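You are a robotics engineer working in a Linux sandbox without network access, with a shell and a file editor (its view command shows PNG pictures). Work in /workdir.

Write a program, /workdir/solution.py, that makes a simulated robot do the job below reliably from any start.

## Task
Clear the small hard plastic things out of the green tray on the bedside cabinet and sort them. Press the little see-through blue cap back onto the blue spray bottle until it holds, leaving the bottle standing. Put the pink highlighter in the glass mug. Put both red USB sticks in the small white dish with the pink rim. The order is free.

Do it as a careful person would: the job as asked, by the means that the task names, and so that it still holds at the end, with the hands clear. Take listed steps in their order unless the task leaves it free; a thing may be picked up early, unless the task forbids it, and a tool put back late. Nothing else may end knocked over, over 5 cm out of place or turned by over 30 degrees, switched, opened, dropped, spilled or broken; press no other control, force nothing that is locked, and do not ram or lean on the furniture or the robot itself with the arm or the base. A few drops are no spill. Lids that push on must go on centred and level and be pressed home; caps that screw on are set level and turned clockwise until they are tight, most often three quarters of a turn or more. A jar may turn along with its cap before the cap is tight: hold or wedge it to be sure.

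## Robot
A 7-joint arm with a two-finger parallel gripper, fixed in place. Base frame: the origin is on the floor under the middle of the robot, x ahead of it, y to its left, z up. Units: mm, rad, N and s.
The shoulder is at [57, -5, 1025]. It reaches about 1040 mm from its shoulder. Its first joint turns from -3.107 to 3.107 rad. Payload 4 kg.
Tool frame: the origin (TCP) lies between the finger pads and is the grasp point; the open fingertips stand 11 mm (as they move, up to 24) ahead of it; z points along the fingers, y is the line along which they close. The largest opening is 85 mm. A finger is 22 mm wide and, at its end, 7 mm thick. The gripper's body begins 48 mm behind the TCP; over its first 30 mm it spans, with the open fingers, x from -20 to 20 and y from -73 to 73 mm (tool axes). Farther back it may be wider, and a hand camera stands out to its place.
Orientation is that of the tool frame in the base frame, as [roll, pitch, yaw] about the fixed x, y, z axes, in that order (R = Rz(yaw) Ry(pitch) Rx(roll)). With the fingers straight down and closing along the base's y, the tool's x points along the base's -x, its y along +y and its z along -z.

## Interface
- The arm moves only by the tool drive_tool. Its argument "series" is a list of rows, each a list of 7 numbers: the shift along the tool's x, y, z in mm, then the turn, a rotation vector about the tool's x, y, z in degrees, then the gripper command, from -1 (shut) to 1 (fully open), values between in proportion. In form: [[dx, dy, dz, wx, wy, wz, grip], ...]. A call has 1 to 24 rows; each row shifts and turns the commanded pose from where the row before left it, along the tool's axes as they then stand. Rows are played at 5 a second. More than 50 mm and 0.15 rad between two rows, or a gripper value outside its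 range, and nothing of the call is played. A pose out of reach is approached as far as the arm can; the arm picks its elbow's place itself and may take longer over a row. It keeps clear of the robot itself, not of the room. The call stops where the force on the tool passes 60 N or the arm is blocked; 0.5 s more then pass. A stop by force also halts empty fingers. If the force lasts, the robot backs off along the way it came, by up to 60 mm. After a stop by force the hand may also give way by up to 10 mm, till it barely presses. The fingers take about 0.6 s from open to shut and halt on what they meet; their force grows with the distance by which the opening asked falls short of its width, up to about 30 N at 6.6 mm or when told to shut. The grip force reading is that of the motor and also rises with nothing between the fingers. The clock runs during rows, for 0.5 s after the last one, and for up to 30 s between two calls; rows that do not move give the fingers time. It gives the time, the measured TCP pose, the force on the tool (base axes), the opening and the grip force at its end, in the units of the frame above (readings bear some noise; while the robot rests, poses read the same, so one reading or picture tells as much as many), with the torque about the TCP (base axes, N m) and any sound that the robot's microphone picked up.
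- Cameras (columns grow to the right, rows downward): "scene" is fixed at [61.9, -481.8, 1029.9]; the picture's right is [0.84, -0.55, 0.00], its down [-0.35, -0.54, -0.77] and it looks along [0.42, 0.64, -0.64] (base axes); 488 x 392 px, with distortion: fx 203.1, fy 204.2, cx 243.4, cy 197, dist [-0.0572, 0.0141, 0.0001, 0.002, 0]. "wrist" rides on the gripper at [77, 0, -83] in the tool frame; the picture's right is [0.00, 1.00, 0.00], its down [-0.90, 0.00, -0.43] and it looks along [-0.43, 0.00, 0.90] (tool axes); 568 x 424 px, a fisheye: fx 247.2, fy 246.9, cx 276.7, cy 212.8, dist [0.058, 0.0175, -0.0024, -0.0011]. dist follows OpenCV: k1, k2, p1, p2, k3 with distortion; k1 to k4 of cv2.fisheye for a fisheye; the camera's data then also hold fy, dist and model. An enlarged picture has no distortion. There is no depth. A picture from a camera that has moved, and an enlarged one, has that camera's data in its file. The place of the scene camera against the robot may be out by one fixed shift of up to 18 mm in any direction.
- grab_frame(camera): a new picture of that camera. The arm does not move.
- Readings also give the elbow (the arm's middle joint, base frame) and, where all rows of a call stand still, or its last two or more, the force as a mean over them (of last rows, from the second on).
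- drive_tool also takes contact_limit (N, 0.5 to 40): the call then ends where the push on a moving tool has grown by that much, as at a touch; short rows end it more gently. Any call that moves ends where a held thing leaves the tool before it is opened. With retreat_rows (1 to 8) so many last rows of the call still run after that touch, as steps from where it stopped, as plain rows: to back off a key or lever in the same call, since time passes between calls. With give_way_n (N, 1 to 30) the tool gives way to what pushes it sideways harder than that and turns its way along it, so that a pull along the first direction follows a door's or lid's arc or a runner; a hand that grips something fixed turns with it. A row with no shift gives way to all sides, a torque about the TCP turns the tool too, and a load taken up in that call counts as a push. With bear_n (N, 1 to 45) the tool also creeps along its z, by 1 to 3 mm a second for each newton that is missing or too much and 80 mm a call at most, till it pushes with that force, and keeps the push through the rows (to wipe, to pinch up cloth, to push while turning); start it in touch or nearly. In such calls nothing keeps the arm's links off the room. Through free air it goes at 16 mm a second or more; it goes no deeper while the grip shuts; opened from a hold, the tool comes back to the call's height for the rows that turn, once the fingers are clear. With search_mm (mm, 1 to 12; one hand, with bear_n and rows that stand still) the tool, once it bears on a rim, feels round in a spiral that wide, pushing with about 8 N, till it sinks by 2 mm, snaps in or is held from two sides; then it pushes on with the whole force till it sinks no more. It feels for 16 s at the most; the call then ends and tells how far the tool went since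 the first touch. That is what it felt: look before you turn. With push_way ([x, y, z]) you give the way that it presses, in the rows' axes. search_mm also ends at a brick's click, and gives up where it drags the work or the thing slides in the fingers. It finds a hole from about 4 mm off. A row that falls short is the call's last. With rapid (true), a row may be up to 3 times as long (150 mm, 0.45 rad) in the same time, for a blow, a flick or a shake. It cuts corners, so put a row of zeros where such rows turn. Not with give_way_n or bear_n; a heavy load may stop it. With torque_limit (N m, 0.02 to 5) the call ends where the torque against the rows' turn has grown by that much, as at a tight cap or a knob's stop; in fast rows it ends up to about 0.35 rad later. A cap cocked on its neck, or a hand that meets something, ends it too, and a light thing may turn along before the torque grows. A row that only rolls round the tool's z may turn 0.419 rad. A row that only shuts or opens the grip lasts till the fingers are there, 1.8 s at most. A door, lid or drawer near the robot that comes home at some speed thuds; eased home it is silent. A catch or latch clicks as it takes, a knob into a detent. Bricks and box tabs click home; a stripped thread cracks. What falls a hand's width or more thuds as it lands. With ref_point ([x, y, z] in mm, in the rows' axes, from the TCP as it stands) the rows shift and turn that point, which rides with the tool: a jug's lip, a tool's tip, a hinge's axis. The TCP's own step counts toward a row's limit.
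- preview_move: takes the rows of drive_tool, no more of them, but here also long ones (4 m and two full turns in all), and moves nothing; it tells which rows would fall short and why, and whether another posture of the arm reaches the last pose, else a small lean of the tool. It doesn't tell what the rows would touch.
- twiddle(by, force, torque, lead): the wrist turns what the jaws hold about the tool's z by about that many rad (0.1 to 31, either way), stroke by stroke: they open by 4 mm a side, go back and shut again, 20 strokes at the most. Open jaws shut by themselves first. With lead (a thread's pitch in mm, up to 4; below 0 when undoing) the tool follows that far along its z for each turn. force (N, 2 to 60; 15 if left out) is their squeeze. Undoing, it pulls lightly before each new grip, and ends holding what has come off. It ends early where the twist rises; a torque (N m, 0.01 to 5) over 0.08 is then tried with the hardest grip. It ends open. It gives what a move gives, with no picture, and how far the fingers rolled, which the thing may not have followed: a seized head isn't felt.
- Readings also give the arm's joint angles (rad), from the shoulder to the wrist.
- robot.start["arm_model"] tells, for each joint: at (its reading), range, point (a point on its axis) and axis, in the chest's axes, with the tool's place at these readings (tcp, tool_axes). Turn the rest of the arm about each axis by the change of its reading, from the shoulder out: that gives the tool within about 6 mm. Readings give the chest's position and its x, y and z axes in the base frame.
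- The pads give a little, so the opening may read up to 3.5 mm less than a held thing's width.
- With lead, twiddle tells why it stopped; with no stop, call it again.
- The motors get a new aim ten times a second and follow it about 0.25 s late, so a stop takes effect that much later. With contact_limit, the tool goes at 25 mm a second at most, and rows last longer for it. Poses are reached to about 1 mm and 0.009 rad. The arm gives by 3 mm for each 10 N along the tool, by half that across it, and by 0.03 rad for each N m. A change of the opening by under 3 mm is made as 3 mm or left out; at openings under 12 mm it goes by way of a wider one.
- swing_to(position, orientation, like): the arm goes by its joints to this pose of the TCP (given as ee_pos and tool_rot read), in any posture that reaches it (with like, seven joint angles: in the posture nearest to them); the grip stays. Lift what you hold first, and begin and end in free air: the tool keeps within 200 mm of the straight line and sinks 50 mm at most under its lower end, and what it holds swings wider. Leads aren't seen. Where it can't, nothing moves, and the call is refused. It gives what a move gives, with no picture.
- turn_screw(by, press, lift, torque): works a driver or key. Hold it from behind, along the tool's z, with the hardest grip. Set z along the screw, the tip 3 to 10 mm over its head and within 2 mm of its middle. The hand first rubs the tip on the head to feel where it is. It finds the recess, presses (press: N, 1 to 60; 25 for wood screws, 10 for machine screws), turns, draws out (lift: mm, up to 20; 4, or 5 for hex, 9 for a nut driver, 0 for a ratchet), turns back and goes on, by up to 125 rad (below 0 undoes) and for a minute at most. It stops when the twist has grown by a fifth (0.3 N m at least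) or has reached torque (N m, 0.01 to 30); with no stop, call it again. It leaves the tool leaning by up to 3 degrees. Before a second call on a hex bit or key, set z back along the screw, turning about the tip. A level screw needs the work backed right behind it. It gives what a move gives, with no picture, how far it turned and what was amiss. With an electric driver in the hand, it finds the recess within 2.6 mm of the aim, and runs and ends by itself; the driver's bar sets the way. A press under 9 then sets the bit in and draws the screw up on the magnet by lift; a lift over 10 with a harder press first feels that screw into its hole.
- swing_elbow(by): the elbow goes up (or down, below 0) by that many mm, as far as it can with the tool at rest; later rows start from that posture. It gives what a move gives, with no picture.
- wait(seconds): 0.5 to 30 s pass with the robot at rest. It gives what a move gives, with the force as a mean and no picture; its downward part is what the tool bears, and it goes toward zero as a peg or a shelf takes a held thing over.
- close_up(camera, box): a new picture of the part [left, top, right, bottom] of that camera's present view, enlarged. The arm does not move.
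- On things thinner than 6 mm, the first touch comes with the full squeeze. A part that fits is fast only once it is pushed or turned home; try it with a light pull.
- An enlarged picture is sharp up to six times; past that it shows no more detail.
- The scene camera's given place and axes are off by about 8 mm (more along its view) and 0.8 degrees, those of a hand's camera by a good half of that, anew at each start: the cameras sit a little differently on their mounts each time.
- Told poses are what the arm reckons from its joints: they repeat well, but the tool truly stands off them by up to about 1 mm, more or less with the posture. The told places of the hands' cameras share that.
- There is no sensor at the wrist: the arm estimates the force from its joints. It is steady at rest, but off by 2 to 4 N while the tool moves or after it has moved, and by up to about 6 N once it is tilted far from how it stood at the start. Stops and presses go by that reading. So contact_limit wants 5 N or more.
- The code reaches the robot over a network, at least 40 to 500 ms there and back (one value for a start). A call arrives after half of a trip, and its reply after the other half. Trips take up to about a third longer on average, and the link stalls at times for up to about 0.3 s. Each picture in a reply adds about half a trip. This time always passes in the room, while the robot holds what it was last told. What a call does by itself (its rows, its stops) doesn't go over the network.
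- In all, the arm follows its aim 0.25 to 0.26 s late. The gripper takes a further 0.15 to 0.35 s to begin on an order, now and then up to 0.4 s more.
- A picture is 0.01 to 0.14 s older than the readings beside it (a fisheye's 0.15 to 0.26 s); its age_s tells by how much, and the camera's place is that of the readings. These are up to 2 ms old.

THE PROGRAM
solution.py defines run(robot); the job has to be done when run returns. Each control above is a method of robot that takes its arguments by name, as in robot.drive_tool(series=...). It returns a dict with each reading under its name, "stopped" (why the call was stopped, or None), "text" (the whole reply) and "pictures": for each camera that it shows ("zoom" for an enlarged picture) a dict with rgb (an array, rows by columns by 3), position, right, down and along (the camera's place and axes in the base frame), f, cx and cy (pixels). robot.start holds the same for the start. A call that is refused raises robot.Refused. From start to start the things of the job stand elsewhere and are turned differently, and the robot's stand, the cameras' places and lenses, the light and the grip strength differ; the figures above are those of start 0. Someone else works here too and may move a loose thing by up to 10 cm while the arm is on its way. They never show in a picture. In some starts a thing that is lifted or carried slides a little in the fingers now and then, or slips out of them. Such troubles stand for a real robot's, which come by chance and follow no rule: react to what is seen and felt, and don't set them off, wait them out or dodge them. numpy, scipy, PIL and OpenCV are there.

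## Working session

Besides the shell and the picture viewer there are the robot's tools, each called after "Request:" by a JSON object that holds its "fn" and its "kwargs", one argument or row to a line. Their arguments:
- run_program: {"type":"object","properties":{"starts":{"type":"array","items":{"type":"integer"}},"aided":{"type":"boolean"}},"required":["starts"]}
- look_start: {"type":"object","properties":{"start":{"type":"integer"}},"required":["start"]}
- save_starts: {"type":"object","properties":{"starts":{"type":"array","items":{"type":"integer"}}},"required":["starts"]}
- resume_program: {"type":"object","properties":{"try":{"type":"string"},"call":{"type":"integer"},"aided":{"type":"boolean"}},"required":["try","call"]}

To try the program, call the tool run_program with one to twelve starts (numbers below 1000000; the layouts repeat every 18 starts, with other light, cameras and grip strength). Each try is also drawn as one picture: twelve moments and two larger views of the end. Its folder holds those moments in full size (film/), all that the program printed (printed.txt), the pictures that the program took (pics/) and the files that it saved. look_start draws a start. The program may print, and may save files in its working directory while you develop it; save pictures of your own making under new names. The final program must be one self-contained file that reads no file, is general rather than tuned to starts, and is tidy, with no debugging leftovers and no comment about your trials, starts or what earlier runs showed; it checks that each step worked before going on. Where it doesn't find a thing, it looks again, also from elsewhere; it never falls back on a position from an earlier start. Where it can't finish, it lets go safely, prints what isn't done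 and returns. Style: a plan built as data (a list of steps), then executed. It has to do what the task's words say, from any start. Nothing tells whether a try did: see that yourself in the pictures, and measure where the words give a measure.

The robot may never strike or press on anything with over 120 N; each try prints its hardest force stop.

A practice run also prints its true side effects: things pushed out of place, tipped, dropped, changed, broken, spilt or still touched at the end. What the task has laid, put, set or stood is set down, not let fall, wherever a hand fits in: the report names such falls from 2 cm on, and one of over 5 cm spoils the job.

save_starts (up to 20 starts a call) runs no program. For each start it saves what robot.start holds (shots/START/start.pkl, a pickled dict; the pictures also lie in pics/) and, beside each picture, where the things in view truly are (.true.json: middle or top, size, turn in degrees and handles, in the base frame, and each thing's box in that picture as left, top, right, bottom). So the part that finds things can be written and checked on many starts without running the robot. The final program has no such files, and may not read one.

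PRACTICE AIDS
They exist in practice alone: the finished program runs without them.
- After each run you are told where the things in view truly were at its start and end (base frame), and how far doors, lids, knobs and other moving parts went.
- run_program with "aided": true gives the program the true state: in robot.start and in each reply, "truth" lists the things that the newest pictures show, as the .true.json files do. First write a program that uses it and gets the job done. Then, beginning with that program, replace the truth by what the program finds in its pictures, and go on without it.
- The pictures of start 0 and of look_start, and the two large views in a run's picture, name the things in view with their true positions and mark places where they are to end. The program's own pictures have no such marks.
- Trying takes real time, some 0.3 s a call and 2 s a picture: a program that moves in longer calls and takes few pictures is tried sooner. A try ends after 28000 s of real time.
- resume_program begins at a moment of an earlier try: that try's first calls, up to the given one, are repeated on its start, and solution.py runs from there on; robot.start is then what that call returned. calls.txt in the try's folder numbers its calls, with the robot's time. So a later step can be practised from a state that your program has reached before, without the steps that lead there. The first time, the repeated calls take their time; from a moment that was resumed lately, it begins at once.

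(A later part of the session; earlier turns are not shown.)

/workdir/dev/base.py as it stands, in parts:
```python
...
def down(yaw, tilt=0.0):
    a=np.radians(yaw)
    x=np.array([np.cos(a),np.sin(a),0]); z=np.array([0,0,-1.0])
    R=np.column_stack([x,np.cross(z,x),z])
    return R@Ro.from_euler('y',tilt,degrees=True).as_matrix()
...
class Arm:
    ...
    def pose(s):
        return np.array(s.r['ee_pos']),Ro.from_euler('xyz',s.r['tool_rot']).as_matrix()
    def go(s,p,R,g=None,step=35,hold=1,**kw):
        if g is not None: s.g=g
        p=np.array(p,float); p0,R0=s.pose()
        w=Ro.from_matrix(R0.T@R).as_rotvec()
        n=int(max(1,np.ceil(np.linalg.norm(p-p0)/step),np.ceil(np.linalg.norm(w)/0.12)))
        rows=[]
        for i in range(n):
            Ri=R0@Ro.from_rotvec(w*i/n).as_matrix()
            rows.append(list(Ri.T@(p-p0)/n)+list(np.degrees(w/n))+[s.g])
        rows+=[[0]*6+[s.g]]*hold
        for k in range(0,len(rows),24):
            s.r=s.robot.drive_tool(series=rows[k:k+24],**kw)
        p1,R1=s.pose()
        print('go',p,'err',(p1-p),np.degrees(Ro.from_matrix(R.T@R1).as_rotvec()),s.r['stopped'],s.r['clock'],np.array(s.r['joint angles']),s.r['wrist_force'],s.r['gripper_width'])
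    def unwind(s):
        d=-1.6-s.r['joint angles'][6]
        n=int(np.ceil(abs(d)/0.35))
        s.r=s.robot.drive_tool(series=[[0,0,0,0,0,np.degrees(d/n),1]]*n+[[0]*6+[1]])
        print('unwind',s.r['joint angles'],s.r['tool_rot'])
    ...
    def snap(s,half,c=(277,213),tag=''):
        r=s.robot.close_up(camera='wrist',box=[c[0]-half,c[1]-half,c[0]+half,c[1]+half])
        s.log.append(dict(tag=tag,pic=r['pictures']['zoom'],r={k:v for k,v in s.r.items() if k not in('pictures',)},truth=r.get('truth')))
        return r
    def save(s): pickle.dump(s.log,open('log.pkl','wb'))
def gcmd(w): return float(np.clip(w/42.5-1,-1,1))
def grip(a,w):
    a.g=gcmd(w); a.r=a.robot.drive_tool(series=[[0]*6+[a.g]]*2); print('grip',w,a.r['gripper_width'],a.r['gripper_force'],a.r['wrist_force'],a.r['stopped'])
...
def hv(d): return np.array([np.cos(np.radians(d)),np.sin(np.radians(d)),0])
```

View /tmp/a.png

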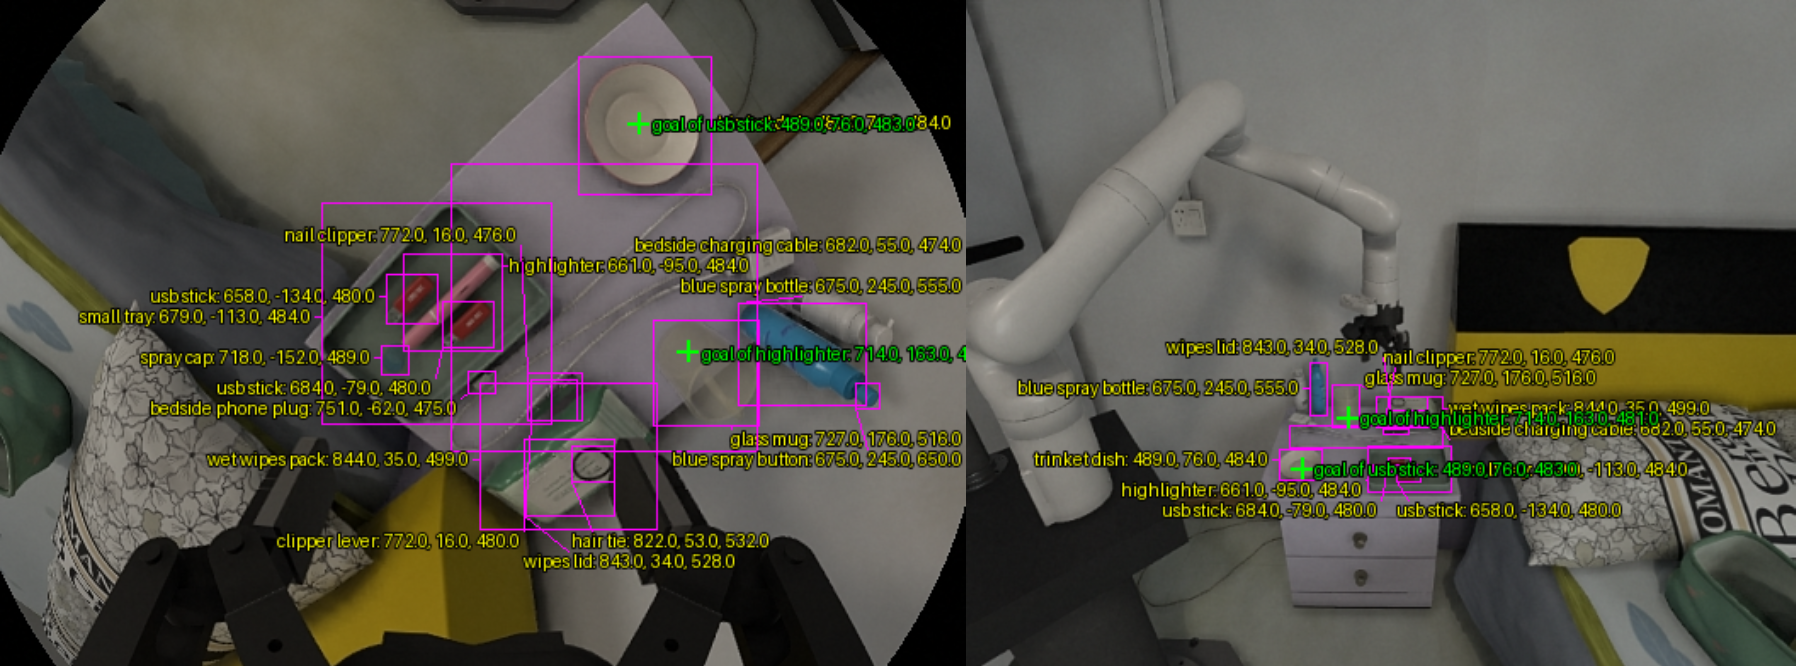

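View /workdir/runs/006_start7/film.png

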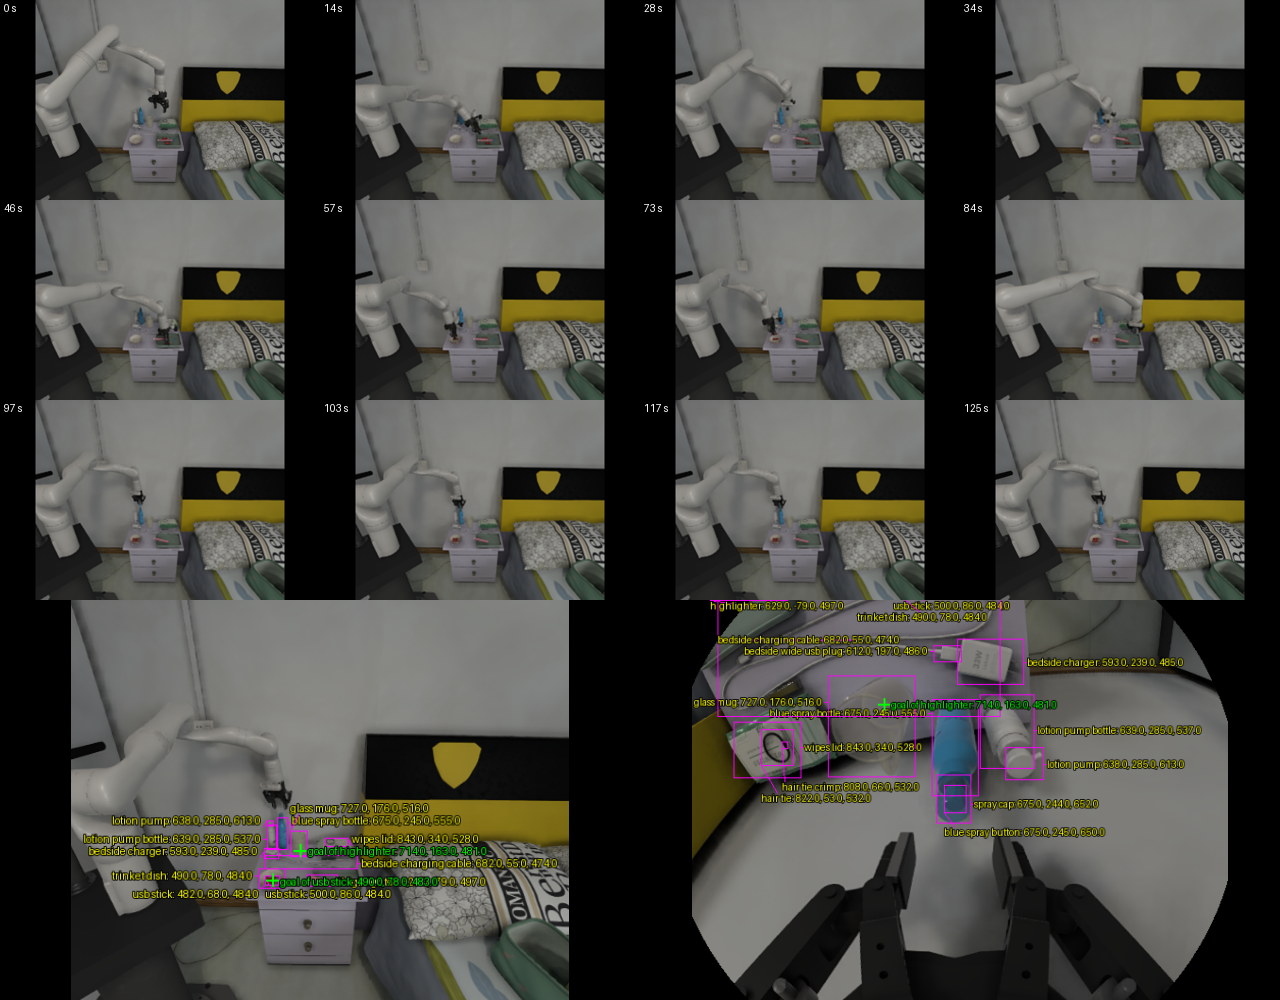

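```bash
cd /workdir; cat dev/base.py > solution.py; cat >> solution.py <<'EOF'
def show(r):
    t={x['name']:x for x in r.get('truth',[])}
    print([ (k[-6:],t[k]['centre'],t[k].get('tilt'),t[k].get('now')) for k in t if 'spray' in k])
KEYS=('clock','ee_pos','tool_rot','wrist_force','torque','gripper','joint','elbow','chest')
def extra(r): return [l for l in r['text'].split('\n') if not l.startswith(KEYS)]
def run(robot):
    a=Arm(robot); a.r=robot.wait(seconds=0.5); a.g=-1
    p,R=a.pose()
    a.go(p+3*Z,R); a.go(p+3*Z+R[:,1]*1.0,R);show(a.snap(70,(277,250),'push'))
    a.go(a.pose()[0]-8*Z,R,contact_limit=5,step=2)
    for f in (10,16,22,30,38):
        a.r=robot.drive_tool(series=[[0]*6+[-1]]*10,bear_n=f,push_way=list(R.T@-Z))
        print(f,a.pose()[0]-p,a.r['wrist_force'],extra(a.r))
        show(a.snap(70,(277,250),'push'))
    for i in range(6):
        a.r=robot.drive_tool(series=[list(R.T@(4*Z))+[0,0,0,-1]]+[[0]*6+[-1]]*2)
        print(a.pose()[0]-p,a.r['wrist_force'],extra(a.r))
        show(a.snap(70,(277,250),'pull'))
        if a.pose()[0][2]>p[2]+3: break
    a.save()
EOF
```

```text
(no output)
```

Request:
{"fn": "resume_program", "kwargs": {
  "try": "runs/005_start7",
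  "call": 61,
  "aided": true
}}

```text
start 7: the program ran to its end; ended at 135 s after 27 calls; force stops 0; side effects: blue spray/cap is still touched; picture: runs/007_start7/film.png
truly, at the start (base frame, mm): blue spray bottle middle [675.0, 245.0, 555.0], turned 55.0 degrees; highlighter middle [661.0, -95.0, 484.0], turned -45.0 degrees; glass mug middle [727.0, 176.0, 516.0], turned 45.0 degrees; usb stick middle [658.0, -134.0, 480.0], turned -45.0 degrees; trinket dish middle [489.0, 76.0, 484.0], turned 111.0 degrees; usb stick middle [684.0, -79.0, 480.0], turned -45.0 degrees; small tray middle [679.0, -113.0, 484.0], turned -45.0 degrees; spray cap middle [718.0, -152.0, 489.0], turned -45.0 degrees; bedside phone plug middle [751.0, -62.0, 475.0], turned 45.0 degrees; bedside charging cable middle [682.0, 55.0, 474.0]; hair tie middle [822.0, 53.0, 532.0]; blue spray button middle [675.0, 245.0, 650.0], slid to -0.0 (shut 0.0, open 5.0); clipper lever middle [772.0, 16.0, 480.0], turned to -0.0 degrees (shut 0.0, open 40.0); nail clipper middle [772.0, 16.0, 476.0], turned -42.0 degrees; wipes lid middle [843.0, 34.0, 528.0], turned to -0.0 degrees (shut 0.0, open 150.0); wet wipes pack middle [844.0, 35.0, 499.0], turned -43.0 degrees
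truly, at the end (base frame, mm): blue spray bottle middle [676.0, 245.0, 556.0], turned 56.0 degrees; highlighter middle [629.0, -79.0, 497.0], turned -50.0 degrees; glass mug middle [727.0, 176.0, 516.0], turned 45.0 degrees; usb stick middle [500.0, 86.0, 484.0], turned -43.0 degrees; trinket dish middle [490.0, 78.0, 484.0], turned 111.0 degrees; usb stick middle [482.0, 68.0, 484.0], turned -44.0 degrees; spray cap middle [677.0, 245.0, 649.0], turned -42.0 degrees; blue spray button middle [677.0, 245.0, 650.0], slid to -0.0 (shut 0.0, open 5.0); lotion pump middle [638.0, 285.0, 613.0], slid to -0.0 (shut 0.0, open 6.0); lotion pump bottle middle [639.0, 285.0, 537.0], turned -115.0 degrees; bedside wide usb plug middle [612.0, 197.0, 486.0], turned -155.0 degrees; bedside charger middle [593.0, 239.0, 485.0], turned -155.0 degrees; hair tie crimp middle [808.0, 66.0, 532.0], turned -44.0 degrees; bedside charging cable middle [682.0, 55.0, 474.0]; hair tie middle [822.0, 53.0, 532.0]; wipes lid middle [843.0, 34.0, 528.0], turned to -0.0 degrees (shut 0.0, open 150.0)
truly, parts that move: blue spray button slides from 0 (shut) to 5 (open) mm: -0 at the start, -0 to -0 on the way, -0 at the end; clipper lever turns from 0 (shut) to 40 (open) degrees: -0 at the start, -0 to -0 on the way, -0 at the end; wipes lid turns from 0 (shut) to 150 (open) degrees: -0 at the start, -0 to -0 on the way, -0 at the end; lotion pump slides from 0 (shut) to 6 (open) mm: -0 at the start, -0 to -0 on the way, -0 at the end
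he tool changed by as much as was asked; the commanded pose now lies on the row's line, as far along as the tool got 109.4 [ 0.87  1.41  1.16  1.36 -1.56  1.08 -2.01] [0.9, 1.5, -0.4] 23.1
10 [ 0.9  1.6 -3.3] [-0.6, 1.3, 8.9] ['mean force: [-0.15, 1.51, 8.12]', 'heard: snap']
[('bottle', [676.0, 245.0, 556.0], 1, None), ('ay cap', [676.0, 246.0, 649.0], 1, None), ('button', [676.0, 246.0, 651.0], None, -0.0)]
16 [ 2.7  2.3 -3.7] [-1.1, 0.5, 16.0] ['mean force: [-1.27, 0.79, 15.33]']
[('bottle', [676.0, 246.0, 556.0], 1, None), ('ay cap', [678.0, 246.0, 649.0], 0, None), ('button', [678.0, 246.0, 651.0], None, -0.0)]
22 [ 3.9  3.2 -3.4] [-1.8, 0.5, 22.4] ['mean force: [-1.73, 0.5, 21.23]']
[('bottle', [677.0, 246.0, 556.0], 2, None), ('ay cap', [679.0, 247.0, 649.0], 0, None), ('button', [680.0, 247.0, 651.0], None, -0.0)]
30 [ 5.8  3.8 -3.5] [-2.4, 0.1, 30.0] ['mean force: [-2.39, 0.19, 29.01]']
[('bottle', [678.0, 246.0, 556.0], 2, None), ('ay cap', [681.0, 248.0, 649.0], 1, None), ('button', [681.0, 248.0, 651.0], None, -0.0)]
38 [ 8.4  5.5 -3.6] [-2.4, -0.7, 37.7] ['mean force: [-2.42, -0.62, 36.36]']
[('bottle', [680.0, 247.0, 556.0], 3, None), ('ay cap', [684.0, 250.0, 649.0], 2, None), ('button', [684.0, 250.0, 651.0], None, -0.0)]
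[ 7.2  5.  -3.8] [-2.2, -0.2, 33.5] ['mean force: [-2.43, -0.27, 33.14]']
[('bottle', [679.0, 247.0, 556.0], 2, None), ('ay cap', [682.0, 249.0, 649.0], 2, None), ('button', [682.0, 249.0, 651.0], None, -0.0)]
[ 6.6  4.6 -3.8] [-1.5, 0.6, 27.5] ['mean force: [-1.37, 0.47, 27.46]']
[('bottle', [679.0, 247.0, 556.0], 2, None), ('ay cap', [682.0, 248.0, 649.0], 2, None), ('button', [682.0, 248.0, 651.0], None, -0.0)]
[ 5.7  4.2 -3.9] [-0.3, 1.3, 22.2] ['mean force: [-0.24, 1.14, 22.12]']
[('bottle', [678.0, 246.0, 556.0], 2, None), ('ay cap', [681.0, 248.0, 649.0], 2, None), ('button', [681.0, 248.0, 651.0], None, -0.0)]
[ 4.5  3.4 -4.1] [0.2, 1.3, 17.3] ['mean force: [0.18, 1.44, 17.42]']
[('bottle', [678.0, 246.0, 556.0], 1, None), ('ay cap', [680.0, 247.0, 649.0], 2, None), ('button', [680.0, 247.0, 651.0], None, -0.0)]
[ 3.1  2.6 -4. ] [0.6, 1.2, 12.1] ['mean force: [0.59, 1.17, 12.01]']
[('bottle', [677.0, 246.0, 556.0], 1, None), ('ay cap', [678.0, 247.0, 649.0], 1, None), ('button', [678.0, 247.0, 651.0], None, -0.0)]
[ 1.8  1.5 -4.1] [1.0, 1.2, 6.3] ['mean force: [1.04, 1.26, 6.36]']
[('bottle', [676.0, 245.0, 556.0], 0, None), ('ay cap', [677.0, 245.0, 649.0], 1, None), ('button', [677.0, 245.0, 650.0], None, -0.0)]
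```

```bash
cd /workdir; cat runs/007_start7/printed.txt | cut -c1-260
```

```text
go [670.2 240.9 676.3] err [-0.2 -0.2 -0.3] [0. 0. 0.] None 106.2 [ 0.87  1.4   1.16  1.37 -1.57  1.09 -2.01] [0.7, 0.6, 0.7] 23.1
go [669.63 241.72 676.3 ] err [-0.23 -0.32 -0.3 ] [0. 0. 0.] None 107.3 [ 0.87  1.4   1.16  1.37 -1.57  1.09 -2.01] [1.0, 0.6, 0.6] 23.1
[('bottle', [675.0, 245.0, 555.0], 0, None), ('ay cap', [674.0, 245.0, 655.0], 0, None), ('button', [675.0, 245.0, 650.0], None, -0.0)]
go [669.4 241.4 668. ] err [0.5 0.9 4.5] [0.   0.11 0.  ] stopped in row 5: the force on the tool changed by as much as was asked; the commanded pose now lies on the row's line, as far along as the tool got 109.4 [ 0.87  1.41  1.16  1.36 -1.56  1.08 -2.01] [0.
10 [ 0.9  1.6 -3.3] [-0.6, 1.3, 8.9] ['mean force: [-0.15, 1.51, 8.12]', 'heard: snap']
[('bottle', [676.0, 245.0, 556.0], 1, None), ('ay cap', [676.0, 246.0, 649.0], 1, None), ('button', [676.0, 246.0, 651.0], None, -0.0)]
16 [ 2.7  2.3 -3.7] [-1.1, 0.5, 16.0] ['mean force: [-1.27, 0.79, 15.33]']
[('bottle', [676.0, 246.0, 556.0], 1, None), ('ay cap', [678.0, 246.0, 649.0], 0, None), ('button', [678.0, 246.0, 651.0], None, -0.0)]
22 [ 3.9  3.2 -3.4] [-1.8, 0.5, 22.4] ['mean force: [-1.73, 0.5, 21.23]']
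[('bottle', [677.0, 246.0, 556.0], 2, None), ('ay cap', [679.0, 247.0, 649.0], 0, None), ('button', [680.0, 247.0, 651.0], None, -0.0)]
30 [ 5.8  3.8 -3.5] [-2.4, 0.1, 30.0] ['mean force: [-2.39, 0.19, 29.01]']
[('bottle', [678.0, 246.0, 556.0], 2, None), ('ay cap', [681.0, 248.0, 649.0], 1, None), ('button', [681.0, 248.0, 651.0], None, -0.0)]
38 [ 8.4  5.5 -3.6] [-2.4, -0.7, 37.7] ['mean force: [-2.42, -0.62, 36.36]']
[('bottle', [680.0, 247.0, 556.0], 3, None), ('ay cap', [684.0, 250.0, 649.0], 2, None), ('button', [684.0, 250.0, 651.0], None, -0.0)]
[ 7.2  5.  -3.8] [-2.2, -0.2, 33.5] ['mean force: [-2.43, -0.27, 33.14]']
[('bottle', [679.0, 247.0, 556.0], 2, None), ('ay cap', [682.0, 249.0, 649.0], 2, None), ('button', [682.0, 249.0, 651.0], None, -0.0)]
[ 6.6  4.6 -3.8] [-1.5, 0.6, 27.5] ['mean force: [-1.37, 0.47, 27.46]']
[('bottle', [679.0, 247.0, 556.0], 2, None), ('ay cap', [682.0, 248.0, 649.0], 2, None), ('button', [682.0, 248.0, 651.0], None, -0.0)]
[ 5.7  4.2 -3.9] [-0.3, 1.3, 22.2] ['mean force: [-0.24, 1.14, 22.12]']
[('bottle', [678.0, 246.0, 556.0], 2, None), ('ay cap', [681.0, 248.0, 649.0], 2, None), ('button', [681.0, 248.0, 651.0], None, -0.0)]
[ 4.5  3.4 -4.1] [0.2, 1.3, 17.3] ['mean force: [0.18, 1.44, 17.42]']
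[('bottle', [678.0, 246.0, 556.0], 1, None), ('ay cap', [680.0, 247.0, 649.0], 2, None), ('button', [680.0, 247.0, 651.0], None, -0.0)]
[ 3.1  2.6 -4. ] [0.6, 1.2, 12.1] ['mean force: [0.59, 1.17, 12.01]']
[('bottle', [677.0, 246.0, 556.0], 1, None), ('ay cap', [678.0, 247.0, 649.0], 1, None), ('button', [678.0, 247.0, 651.0], None, -0.0)]
[ 1.8  1.5 -4.1] [1.0, 1.2, 6.3] ['mean force: [1.04, 1.26, 6.36]']
[('bottle', [676.0, 245.0, 556.0], 0, None), ('ay cap', [677.0, 245.0, 649.0], 1, None), ('button', [677.0, 245.0, 650.0], None, -0.0)]
```

```bash
cd /workdir; cat dev/base.py > solution.py; cat >> solution.py <<'EOF'
import builtins
def run(robot):
    global print
    P=builtins.print
    print=lambda *a:None
    a=Arm(robot)
    T={t['name']:t for t in robot.start['truth']}
    pen=np.array(T['highlighter']['centre'])
    a.go([pen[0]-150,pen[1]+50,760],down(180))
    a.unwind()
    a.go([pen[0]-120,pen[1]+60,700],down(225))
    a.snap(110,(277,290),'fing'); grip(a,0); a.snap(60,(277,290),'fing'); grip(a,35)
    for tilt,off in ((35,44),(25,32)):
        R=down(315,tilt); corner=pen-off*hv(315); corner[2]=478
        p=corner-R@np.array([-11,0,24.3])
        a.go(p+80*Z,R,g=gcmd(30)); a.snap(140,tag='pen'); a.go(p,R,contact_limit=8); P(a.r['stopped'],a.pose()[0]-p); grip(a,0)
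        lost=False
        for h in (10,40,100,40):
            a.go(p+h*Z,R); r=a.snap(140,tag='penheld')
            t=[t for t in r['truth'] if t['name']=='highlighter']
            P(tilt,off,h,a.r['gripper_width'],a.r['gripper_force'],a.r['stopped'],[(np.array(x['centre'])-pen,x['tilt'],x['foot_top_z']) for x in t])
            if a.r['gripper_width']<5: lost=True;break
        if lost: break
        a.go(p+1*Z,R,contact_limit=6); grip(a,30); a.go(p+80*Z,R)
    a.save()
EOF
```

```text
(no output)
```

Request:
{"fn": "run_program", "kwargs": {
  "starts": [7,0,4],
  "aided": true
}}

```text
start 7: the program ran to its end; ended at 53 s after 37 calls; force stops 0; side effects: none; picture: runs/008_start7/film.png
truly, at the start (base frame, mm): blue spray bottle middle [675.0, 245.0, 555.0], turned 55.0 degrees; highlighter middle [661.0, -95.0, 484.0], turned -45.0 degrees; glass mug middle [727.0, 176.0, 516.0], turned 45.0 degrees; usb stick middle [658.0, -134.0, 480.0], turned -45.0 degrees; trinket dish middle [489.0, 76.0, 484.0], turned 111.0 degrees; usb stick middle [684.0, -79.0, 480.0], turned -45.0 degrees; small tray middle [679.0, -113.0, 484.0], turned -45.0 degrees; spray cap middle [718.0, -152.0, 489.0], turned -45.0 degrees; bedside phone plug middle [751.0, -62.0, 475.0], turned 45.0 degrees; bedside charging cable middle [682.0, 55.0, 474.0]; hair tie middle [822.0, 53.0, 532.0]; blue spray button middle [675.0, 245.0, 650.0], slid to -0.0 (shut 0.0, open 5.0); clipper lever middle [772.0, 16.0, 480.0], turned to -0.0 degrees (shut 0.0, open 40.0); nail clipper middle [772.0, 16.0, 476.0], turned -42.0 degrees; wipes lid middle [843.0, 34.0, 528.0], turned to -0.0 degrees (shut 0.0, open 150.0); wet wipes pack middle [844.0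, 35.0, 499.0], turned -43.0 degrees
truly, at the end (base frame, mm): blue spray bottle middle [675.0, 245.0, 555.0], turned 55.0 degrees; highlighter middle [660.0, -96.0, 484.0], turned -46.0 degrees; glass mug middle [727.0, 176.0, 516.0], turned 45.0 degrees; usb stick middle [658.0, -134.0, 480.0], turned -45.0 degrees; trinket dish middle [489.0, 76.0, 484.0], turned 111.0 degrees; usb stick middle [688.0, -76.0, 480.0], turned -36.0 degrees; small tray middle [679.0, -113.0, 484.0], turned -45.0 degrees; spray cap middle [718.0, -152.0, 489.0], turned -45.0 degrees; bedside phone plug middle [751.0, -62.0, 475.0], turned 45.0 degrees; bedside charging cable middle [682.0, 55.0, 474.0]; clipper lever middle [772.0, 16.0, 480.0], turned to -0.0 degrees (shut 0.0, open 40.0); nail clipper middle [772.0, 16.0, 476.0], turned -42.0 degrees; hair tie crimp middle [808.0, 66.0, 532.0], turned -44.0 degrees; hair tie middle [822.0, 53.0, 532.0]; wipes lid middle [843.0, 34.0, 528.0], turned to -0.0 degrees (shut 0.0, open 150.0); wet wipes pack middle [844.0, 35.0, 499.0], turned -43.0 degrees
truly, parts that move: blue spray button slides from 0 (shut) to 5 (open) mm: -0 at the start, -0 to -0 on the way, -0 at the end; clipper lever turns from 0 (shut) to 40 (open) degrees: -0 at the start, -0 to -0 on the way, -0 at the end; wipes lid turns from 0 (shut) to 150 (open) degrees: -0 at the start, -0 to -0 on the way, -0 at the end; lotion pump slides from 0 (shut) to 6 (open) mm: -0 at the start, -0 to -0 on the way, -0 at the end; upper inner bedside drawer slides from 0 (shut) to 226 (open) mm: 0 at the start, 0 to 0 on the way, 0 at the end
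None [ 0.9  -0.3  -0.01]
35 44 10 15.5 44.5 None [(array([-1.,  0., 11.]), 1, [486.0, 504.0])]
35 44 40 15.5 45.1 None [(array([ 1., -1., 40.]), 1, [516.0, 533.0])]
35 44 100 15.5 44.9 None [(array([-1.,  1., 97.]), 5, [568.0, 595.0])]
35 44 40 15.5 45.0 None [(array([-1., -1., 37.]), 5, [507.0, 534.0])]
None [1.14 0.46 1.73]
25 32 10 15.8 45.0 None [(array([-2., -1.,  5.]), 3, [479.0, 498.0])]
25 32 40 15.8 44.9 None [(array([ 0., -1., 39.]), 4, [514.0, 532.0])]
25 32 100 15.8 44.7 None [(array([ 0., -2., 98.]), 3, [573.0, 591.0])]
25 32 40 15.8 45.2 None [(array([-1., -1., 37.]), 3, [512.0, 531.0])]

start 0: the program ran to its end; ended at 57 s after 37 calls; force stops 0; side effects: none; picture: runs/008_start0/film.png
truly, at the start (base frame, mm): blue spray bottle middle [745.0, 245.0, 555.0], turned 55.0 degrees; highlighter middle [732.0, -95.0, 484.0], turned -45.0 degrees; glass mug middle [798.0, 176.0, 516.0], turned 45.0 degrees; usb stick middle [728.0, -134.0, 480.0], turned -45.0 degrees; trinket dish middle [536.0, 99.0, 484.0], turned -11.0 degrees; usb stick middle [755.0, -79.0, 480.0], turned -45.0 degrees; small tray middle [750.0, -113.0, 484.0], turned -45.0 degrees
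truly, at the end (base frame, mm): blue spray bottle middle [745.0, 245.0, 555.0], turned 55.0 degrees; highlighter middle [733.0, -95.0, 484.0], turned -46.0 degrees; glass mug middle [798.0, 176.0, 516.0], turned 45.0 degrees; usb stick middle [728.0, -134.0, 480.0], turned -45.0 degrees; trinket dish middle [536.0, 99.0, 484.0], turned -11.0 degrees; usb stick middle [772.0, -72.0, 480.0], turned -48.0 degrees; small tray middle [750.0, -113.0, 484.0], turned -45.0 degrees; spray cap middle [789.0, -152.0, 489.0], turned -45.0 degrees; bedside phone plug middle [822.0, -62.0, 475.0], turned 45.0 degrees; bedside charging cable middle [753.0, 55.0, 474.0]; clipper lever middle [842.0, 16.0, 480.0], turned to -0.0 degrees (shut 0.0, open 40.0); nail clipper middle [843.0, 16.0, 476.0], turned -42.0 degrees; hair tie crimp middle [878.0, 67.0, 532.0], turned -44.0 degrees; hair tie middle [893.0, 53.0, 532.0]; wipes lid middle [914.0, 34.0, 528.0], turned to -0.0 degrees (shut 0.0, open 150.0); wet wipes pack middle [914.0, 35.0, 499.0], turned -43.0 degrees
truly, parts that move: blue spray button slides from 0 (shut) to 5 (open) mm: -0 at the start, -0 to -0 on the way, -0 at the end; lotion pump slides from 0 (shut) to 6 (open) mm: -0 at the start, -0 to -0 on the way, -0 at the end; clipper lever turns from 0 (shut) to 40 (open) degrees: -0 at the start, -0 to -0 on the way, -0 at the end; wipes lid turns from 0 (shut) to 150 (open) degrees: -0 at the start, -0 to -0 on the way, -0 at the end; upper inner bedside drawer slides from 0 (shut) to 226 (open) mm: 0 at the start, 0 to 0 on the way, 0 at the end
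None [-0.1  -0.1  -0.61]
35 44 10 15.5 29.4 None [(array([ 0.,  0., 11.]), 1, [486.0, 504.0])]
35 44 40 15.5 29.7 None [(array([ 0.,  0., 41.]), 2, [516.0, 534.0])]
35 44 100 15.5 29.6 None [(array([  0.,   0., 102.]), 1, [577.0, 594.0])]
35 44 40 15.5 29.9 None [(array([ 1., -1., 40.]), 1, [516.0, 533.0])]
None [0.44 0.06 1.63]
25 32 10 15.9 30.2 None [(array([ 0., -1.,  8.]), 3, [483.0, 501.0])]
25 32 40 15.9 29.3 None [(array([ 0.,  0., 40.]), 3, [515.0, 533.0])]
25 32 100 15.9 29.7 None [(array([  1.,   1., 100.]), 3, [575.0, 593.0])]
25 32 40 15.9 29.4 None [(array([ 0.,  0., 40.]), 3, [515.0, 533.0])]

start 4: the program ran to its end; ended at 21 s after 13 calls; force stops 0; side effects: none; picture: runs/008_start4/film.png
truly, at the start (base frame, mm): blue spray bottle middle [639.0, 280.0, 555.0], turned 55.0 degrees; highlighter middle [626.0, -60.0, 484.0], turned -45.0 degrees; glass mug middle [692.0, 211.0, 516.0], turned 45.0 degrees; usb stick middle [622.0, -99.0, 480.0], turned -45.0 degrees; trinket dish middle [421.0, 141.0, 484.0], turned 148.0 degrees; usb stick middle [649.0, -44.0, 480.0], turned -45.0 degrees; lotion pump middle [602.0, 321.0, 613.0], slid to -0.0 (shut 0.0, open 6.0); bedside wide usb plug middle [577.0, 233.0, 486.0], turned -155.0 degrees; bedside charger middle [558.0, 274.0, 485.0], turned -155.0 degrees; lotion pump bottle middle [603.0, 321.0, 537.0], turned -115.0 degrees; bedside charging cable middle [647.0, 90.0, 474.0]
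truly, at the end (base frame, mm): blue spray bottle middle [639.0, 280.0, 555.0], turned 55.0 degrees; highlighter middle [626.0, -60.0, 484.0], turned -45.0 degrees; glass mug middle [692.0, 211.0, 516.0], turned 45.0 degrees; usb stick middle [622.0, -99.0, 480.0], turned -45.0 degrees; trinket dish middle [421.0, 141.0, 484.0], turned 148.0 degrees; usb stick middle [649.0, -44.0, 480.0], turned -45.0 degrees; small tray middle [643.0, -78.0, 484.0], turned -45.0 degrees; bedside charging cable middle [647.0, 90.0, 474.0]; spray cap middle [682.0, -116.0, 489.0], turned -45.0 degrees; bedside phone plug middle [715.0, -26.0, 475.0], turned 45.0 degrees; clipper lever middle [736.0, 52.0, 480.0], turned to -0.0 degrees (shut 0.0, open 40.0); nail clipper middle [737.0, 51.0, 476.0], turned -42.0 degrees; hair tie middle [786.0, 89.0, 532.0]; wipes lid middle [808.0, 70.0, 528.0], turned to -0.0 degrees (shut 0.0, open 150.0); bedside charger middle [558.0, 274.0, 485.0], turned -155.0 degrees; wet wipes pack middle [808.0, 70.0, 499.0], turned -43.0 degrees
truly, parts that move: lotion pump slides from 0 (shut) to 6 (open) mm: -0 at the start, -0 to -0 on the way, -0 at the end; clipper lever turns from 0 (shut) to 40 (open) degrees: -0 at the start, -0 to -0 on the way, -0 at the end; wipes lid turns from 0 (shut) to 150 (open) degrees: -0 at the start, -0 to -0 on the way, -0 at the end
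None [-65.5   18.6  169.39]
35 44 10 0.0 27.0 None [(array([0., 0., 0.]), 0, [476.0, 493.0])]
```

```bash
cd /workdir; cat > dev/collect.py <<'EOF'
import builtins
P=builtins.print
print=lambda *a:None
KEYS=('clock','ee_pos','tool_rot','wrist_force','torque','gripper','joint','elbow','chest','mean force')
def extra(r): return [l[:70] for l in r['text'].split('\n') if not l.startswith(KEYS) and 'changed by as much' not in l]
class Lost(Exception): pass
def run(robot):
    a=Arm(robot); K={}
    def upd(r):
        us=[]
        for t in r.get('truth') or []:
            if t['name']=='usb stick': us.append(t)
            elif t['name'] in('highlighter','spray cap','glass mug','trinket dish','blue spray bottle','small tray'):
                if t['name'] in K and t['name'] not in moved and np.linalg.norm(np.array(t['centre'])-K[t['name']]['centre'])>6: P('MOVED',t['name'],K[t['name']]['centre'],t['centre'],K[t['name']]['yaw'],t['yaw'],t['tilt'],'at',stage[0])
                K[t['name']]=t
        if us: K['us']=us
    moved=set(); stage=['start']
    def snap(half,c=(277,213),tag=''):
        stage[0]=tag; r=a.snap(half,c,tag); upd(r); return r
    C=lambda n:np.array(K[n]['centre'])
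    def go(p,R,**kw):
        a.go(p,R,**kw); e=extra(a.r); err=np.linalg.norm(a.pose()[0]-p)
        if e or (err>4 and 'contact_limit' not in kw): P('  ',stage[0],e,round(err,1),np.array(a.r['joint angles']))
        elb.append(a.r['elbow'])
        if a.g==-1 and held[0] and a.r['gripper_width']<5: raise Lost()
    held=[False]; elb=[]
    def inhand(name,tag):
        r=snap(130,(277,230),tag); p,R=a.pose()
        ts=[t for t in r['truth'] if t['name']==name]
        if ts:
            t=min(ts,key=lambda t:np.linalg.norm(t['centre']-p)); P('  ',tag,R.T@(t['centre']-p),t['tilt'],a.r['gripper_width'])
    def lost(name):
        held[0]=False; p,R=a.pose(); robot.wait(seconds=2); a.go([p[0]-30,p[1]-30,760],down(225),g=1); r=snap(200,tag='lost')
        P('LOST',name,'near',p,[(t['centre'],t['tilt'],t['yaw']) for t in r['truth'] if t['name']==name])
    upd(robot.start)
    a.r=robot.swing_to(position=[430,-60,820],orientation=list(Ro.from_matrix(down(205)).as_euler('xyz')),like=[-0.14,0.55,0,1.9,0,0.7,-2.55])
    snap(200,tag='look'); go([430,120,820],down(215)); snap(200,tag='look')
    dish=C('trinket dish'); mid=C('highlighter')+[-20,165,0]; mid[2]=0
    go(mid+790*Z-40*hv(45)+70*hv(-45),down(225)); snap(170,(277,180),'over')
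    go(mid+790*Z-40*hv(45)-70*hv(-45),down(225)); snap(170,(277,180),'over')
    go(mid+680*Z-140*hv(45),down(225,0)); snap(110,(277,290),'fing'); grip(a,0); snap(60,(277,290),'fing'); grip(a,32)
    try:
        R=down(315,35)
        for k in range(2):
            pen=C('highlighter'); d=hv(K['highlighter']['yaw']); d*=np.sign(d@hv(315)); R=down(np.degrees(np.arctan2(d[1],d[0])),35)
            corner=pen-42*d; corner[2]=478; p=corner-R@np.array([-11,0,24.3])
            go(p+70*Z+(1-k)*45*hv(225),R); snap(130,(277,200),tag='pen')
        go(p,R,contact_limit=8); grip(a,0); moved.add('highlighter'); held[0]=True; go(p+40*Z,R); inhand('highlighter','penheld')
        tip=R.T@(pen+61*d+0.5*Z-p); R2=down(225,-40)
        mug=C('glass mug')-19.5*hv(K['glass mug']['yaw']); goal=mug-10*hv(45); goal[2]=481
        go(p+150*Z,R); go(goal+100*Z-R2@tip-70*hv(45),R2); inhand('highlighter','mugnear')
        mug=C('glass mug')-19.5*hv(K['glass mug']['yaw']); goal=mug-10*hv(45); goal[2]=481
        go(goal+100*Z-R2@tip,R2); inhand('highlighter','mugover')
        go(goal+12*Z-R2@tip,R2); go(goal-10*Z-R2@tip,R2,contact_limit=5,step=4); P('   tip',a.pose()[0]+R2@tip-goal)
        held[0]=False; grip(a,30); go(a.pose()[0]-70*R2[:,2]+20*Z,R2); snap(140,tag='mugdone'); P('   pen',C('highlighter')-mug,K['highlighter']['tilt'])
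        go(a.pose()[0]+40*Z-30*hv(45),R2)
    except Lost: lost('highlighter')
    for side in (1,-1):
      try:
        R=down(315,12); go(C('small tray')+170*Z,R,g=gcmd(32)); snap(130,(277,200),'tray')
        us=[t for t in K['us'] if np.linalg.norm((t['centre']-C('trinket dish'))[:2])>55]
        t=max(us,key=lambda t:np.array(t['centre'])@hv(225)); u=np.array(t['centre']); d=hv(t['yaw']); d*=np.sign(d@hv(315)); R=down(np.degrees(np.arctan2(d[1],d[0])),12)
        c=u-2*d; c[2]=477.5+11*np.sin(np.radians(12)); p=c-R@np.array([0,0,24.3])
        go(p+60*Z,R); snap(100,(277,200),'usb'); go(p,R,contact_limit=8); grip(a,0); held[0]=True; go(p+45*Z,R); inhand('usb stick','usbheld')
        q=p+(C('trinket dish')-u)*[1,1,0]+side*14*hv(45)
        go(q+50*Z,R); inhand('usb stick','dish'); q=p+(C('trinket dish')-u)*[1,1,0]+side*14*hv(45); go(q+20*Z,R); go(q+5*Z,R,contact_limit=5,step=3); held[0]=False; grip(a,25); go(q+80*Z,R); snap(130,(277,200),'dishdone')
      except Lost: lost('usb stick')
    try:
        R=down(200,-15); go(C('small tray')+170*Z,R,g=gcmd(44)); snap(130,(277,200),'tray')
        cap=C('spray cap'); c=cap.copy(); c[2]=484; p=c-R@np.array([0,0,24.])
        go(p+60*Z+40*hv(110),R); snap(70,(277,190),'cap'); go(p+60*Z,R); snap(70,(277,190),'cap'); go(p,R,contact_limit=8); grip(a,0); held[0]=True; moved.add('spray cap')
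        off=R.T@(cap-a.pose()[0]); go(p+45*Z,R); inhand('spray cap','capheld')
        R=down(225,-15); seat=C('blue spray bottle'); seat[2]=652; q=seat-R@off
        go((p+q)/2*[1,1,0]+(q[2]+30)*Z-30*hv(45),R); go(q+30*Z-45*hv(45),R); inhand('spray cap','capnear'); snap(55,(277,270),'capzoom')
        seat=C('blue spray bottle'); seat[2]=652; q=seat-R@off
        go(q+26*Z,R); go(q+26*Z,R); snap(70,(277,250),'caphover')
        go(q+4*Z,R,contact_limit=6); go(q+4*Z,R); snap(55,(277,270),'caplow')
        go(q-6*Z,R,contact_limit=5,step=2); snap(55,(277,270),'captouch'); 
        a.r=robot.drive_tool(series=[[0]*6+[-1]]*10,bear_n=12,push_way=list(R.T@-Z)); P('   press',a.pose()[0]-q,a.r['wrist_force'],extra(a.r)); snap(55,(277,270),'cappress')
        a.r=robot.drive_tool(series=[list(R.T@(3*Z))+[0,0,0,-1]]*4+[[0]*6+[-1]]*2); snap(55,(277,270),'cappull'); P('   pull',a.pose()[0]-q,a.r['wrist_force'],C('blue spray bottle'),C('spray cap'))
        go(q-8*Z,R,contact_limit=5,step=2); held[0]=False; grip(a,44); go(q+50*Z,R); snap(70,(277,220),'capdone')
    except Lost: lost('spray cap')
    go(mid+790*Z-40*hv(45),down(225),g=1); snap(170,(277,180),'end')
    E=np.array(elb); P('elbow max y',E[:,1].max(),'min z',E[:,2].min())
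    a.save()
EOF
cat dev/base.py dev/collect.py > solution.py
cat > dev/rep.sh <<'EOF'
for d in "$@"; do echo "== $d"; cut -c1-220 $d/printed.txt; done
EOF
```

```text
(no output)
```

Request:
{"fn": "run_program", "kwargs": {
  "starts": [0,8],
  "aided": true
}}

```text
start 0: the program ran to its end; ended at 137 s after 94 calls; force stops 0; side effects: none; picture: runs/009_start0/film.png
truly, at the start (base frame, mm): blue spray bottle middle [745.0, 245.0, 555.0], turned 55.0 degrees; highlighter middle [732.0, -95.0, 484.0], turned -45.0 degrees; glass mug middle [798.0, 176.0, 516.0], turned 45.0 degrees; usb stick middle [728.0, -134.0, 480.0], turned -45.0 degrees; trinket dish middle [536.0, 99.0, 484.0], turned -11.0 degrees; usb stick middle [755.0, -79.0, 480.0], turned -45.0 degrees; small tray middle [750.0, -113.0, 484.0], turned -45.0 degrees
truly, at the end (base frame, mm): blue spray bottle middle [745.0, 245.0, 555.0], turned 55.0 degrees; highlighter middle [795.0, 175.0, 537.0], turned -129.0 degrees; glass mug middle [798.0, 176.0, 516.0], turned 45.0 degrees; usb stick middle [546.0, 109.0, 484.0], turned -45.0 degrees; trinket dish middle [536.0, 101.0, 484.0], turned -12.0 degrees; usb stick middle [528.0, 92.0, 484.0], turned -46.0 degrees; spray cap middle [746.0, 246.0, 652.0], turned -21.0 degrees; blue spray button middle [745.0, 245.0, 650.0], slid to -0.0 (shut 0.0, open 5.0); bedside charging cable middle [753.0, 55.0, 474.0]; hair tie crimp middle [878.0, 67.0, 532.0], turned -44.0 degrees; hair tie middle [893.0, 53.0, 532.0]; bedside wide usb plug middle [683.0, 198.0, 486.0], turned -155.0 degrees; wipes lid middle [914.0, 34.0, 528.0], turned to -0.0 degrees (shut 0.0, open 150.0); clipper lever middle [842.0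, 16.0, 480.0], turned to -0.0 degrees (shut 0.0, open 40.0); nail clipper middle [843.0, 16.0, 476.0], turned -42.0 degrees; small tray middle [750.0, -113.0, 484.0], turned -45.0 degrees
truly, parts that move: blue spray button slides from 0 (shut) to 5 (open) mm: -0 at the start, -0 to -0 on the way, -0 at the end; lotion pump slides from 0 (shut) to 6 (open) mm: -0 at the start, -0 to -0 on the way, -0 at the end; bedside socket switch turns from -5 (shut) to 5 (open) degrees: 5 at the start, 5 to 5 on the way, 5 at the end; wipes lid turns from 0 (shut) to 150 (open) degrees: -0 at the start, -0 to -0 on the way, -0 at the end; clipper lever turns from 0 (shut) to 40 (open) degrees: -0 at the start, -0 to -0 on the way, -0 at the end; upper inner bedside drawer slides from 0 (shut) to 226 (open) mm: 0 at the start, 0 to 0 on the way, 0 at the end
   penheld [27.06 -0.79 42.55] 2 15.9
   mugnear [25.42  0.05 44.65] 78 15.5
   mugover [25.6   0.03 43.77] 77 15.5
   tip [ 2.57 -0.03 -1.95]
   pen [10.79 12.79 21.  ] 68
   usbheld [ 1.59  0.18 24.76] 0 18.1
   dish [ 2.07 -0.31 24.78] 0 18.1
   usbheld [ 1.16  0.82 24.07] 1 18.1
   dish [ 1.95  0.45 23.31] 1 18.1
   capheld [-2.11 -0.31 18.98] 0 23.3
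   capnear [-1.45 -0.38 19.44] 0 23.3
   press [ 4.11  1.36 -0.2 ] [-4.6, -1.0, 11.7] []
   pull [ 1.01 -0.14  1.4 ] [-3.9, -0.5, -0.6] [746. 245. 556.] [747. 245. 654.]
elbow max y 185.1 min z 994.1

start 8: the program ran to its end; ended at 129 s after 94 calls; force stops 0; side effects: none; picture: runs/009_start8/film.png
truly, at the start (base frame, mm): blue spray bottle middle [639.0, 209.0, 555.0], turned 55.0 degrees; highlighter middle [626.0, -131.0, 484.0], turned -45.0 degrees; glass mug middle [692.0, 140.0, 516.0], turned 45.0 degrees; usb stick middle [622.0, -170.0, 480.0], turned -45.0 degrees; trinket dish middle [437.0, 59.0, 484.0], turned -9.0 degrees; usb stick middle [649.0, -115.0, 480.0], turned -45.0 degrees; lotion pump middle [602.0, 250.0, 613.0], slid to -0.0 (shut 0.0, open 6.0); lotion pump bottle middle [603.0, 250.0, 537.0], turned -115.0 degrees; bedside charger middle [558.0, 203.0, 485.0], turned -155.0 degrees; bedside wide usb plug middle [577.0, 162.0, 486.0], turned -155.0 degrees
truly, at the end (base frame, mm): blue spray bottle middle [642.0, 207.0, 555.0], turned 53.0 degrees; highlighter middle [689.0, 136.0, 536.0], turned -133.0 degrees; glass mug middle [692.0, 140.0, 516.0], turned 45.0 degrees; usb stick middle [449.0, 71.0, 484.0], turned -45.0 degrees; trinket dish middle [439.0, 63.0, 484.0], turned -12.0 degrees; usb stick middle [431.0, 55.0, 484.0], turned -51.0 degrees; spray cap middle [641.0, 208.0, 652.0], turned -28.0 degrees; blue spray button middle [642.0, 207.0, 650.0], slid to -0.0 (shut 0.0, open 5.0); lotion pump middle [602.0, 250.0, 613.0], slid to -0.0 (shut 0.0, open 6.0); bedside charging cable middle [647.0, 19.0, 474.0]; hair tie crimp middle [772.0, 31.0, 532.0], turned -44.0 degrees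; hair tie middle [786.0, 18.0, 532.0]; bedside wide usb plug middle [577.0, 162.0, 486.0], turned -155.0 degrees; wipes lid middle [808.0, -1.0, 528.0], turned to -0.0 degrees (shut 0.0, open 150.0); clipper lever middle [736.0, -19.0, 480.0], turned to -0.0 degrees (shut 0.0, open 40.0); nail clipper middle [737.0, -20.0, 476.0], turned -42.0 degrees
truly, parts that move: lotion pump slides from 0 (shut) to 6 (open) mm: -0 at the start, -0 to -0 on the way, -0 at the end; blue spray button slides from 0 (shut) to 5 (open) mm: -0 at the start, -0 to 5 on the way, -0 at the end; wipes lid turns from 0 (shut) to 150 (open) degrees: -0 at the start, -0 to -0 on the way, -0 at the end; clipper lever turns from 0 (shut) to 40 (open) degrees: -0 at the start, -0 to -0 on the way, -0 at the end; upper inner bedside drawer slides from 0 (shut) to 226 (open) mm: 0 at the start, 0 to 0 on the way, 0 at the end
   penheld [28.06  0.55 42.32] 2 16.0
   mugnear [28.15 -0.18 42.32] 75 16.0
   mugover [27.8  -1.03 42.21] 75 16.0
   tip [ 0.37 -0.73 -1.95]
   pen [10.79  9.79 20.  ] 64
   usbheld [ 2.03  0.99 23.25] 0 17.9
   dish [ 1.86  0.14 23.41] 0 17.9
   usbheld [ 1.94  1.04 24.15] 0 17.9
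   dish [ 2.08  0.23 24.38] 1 17.9
   capheld [-2.18 -0.32 18.59] 0 23.0
   capnear [-1.56 -0.71 18.74] 0 23.0
   caphover [] 8.6 [ 0.16  1.05 -0.19  1.51  0.08  0.36 -2.68]
   press [ 2.07  0.69 -0.7 ] [-1.4, 0.9, 11.6] []
   pull [-1.33 -0.11  3.5 ] [1.3, 2.4, 0.9] [640. 208. 556.] [639. 208. 656.]
elbow max y 262.1 min z 988.1
```

```bash
cd /workdir; python3 - <<'EOF'
s=open('dev/base.py').read()
s=s.replace("""        p1,R1=s.pose()
""","""        for k in range(4):
            if s.r['stopped'] or 'contact_limit' in kw or np.linalg.norm(s.pose()[0]-p)<2.2: break
            s.r=s.robot.drive_tool(series=[[0]*6+[s.g]]*3)
        p1,R1=s.pose()
""")
open('dev/base.py','w').write(s)
EOF
cat dev/base.py dev/collect.py > solution.py
```

```text
(no output)
```

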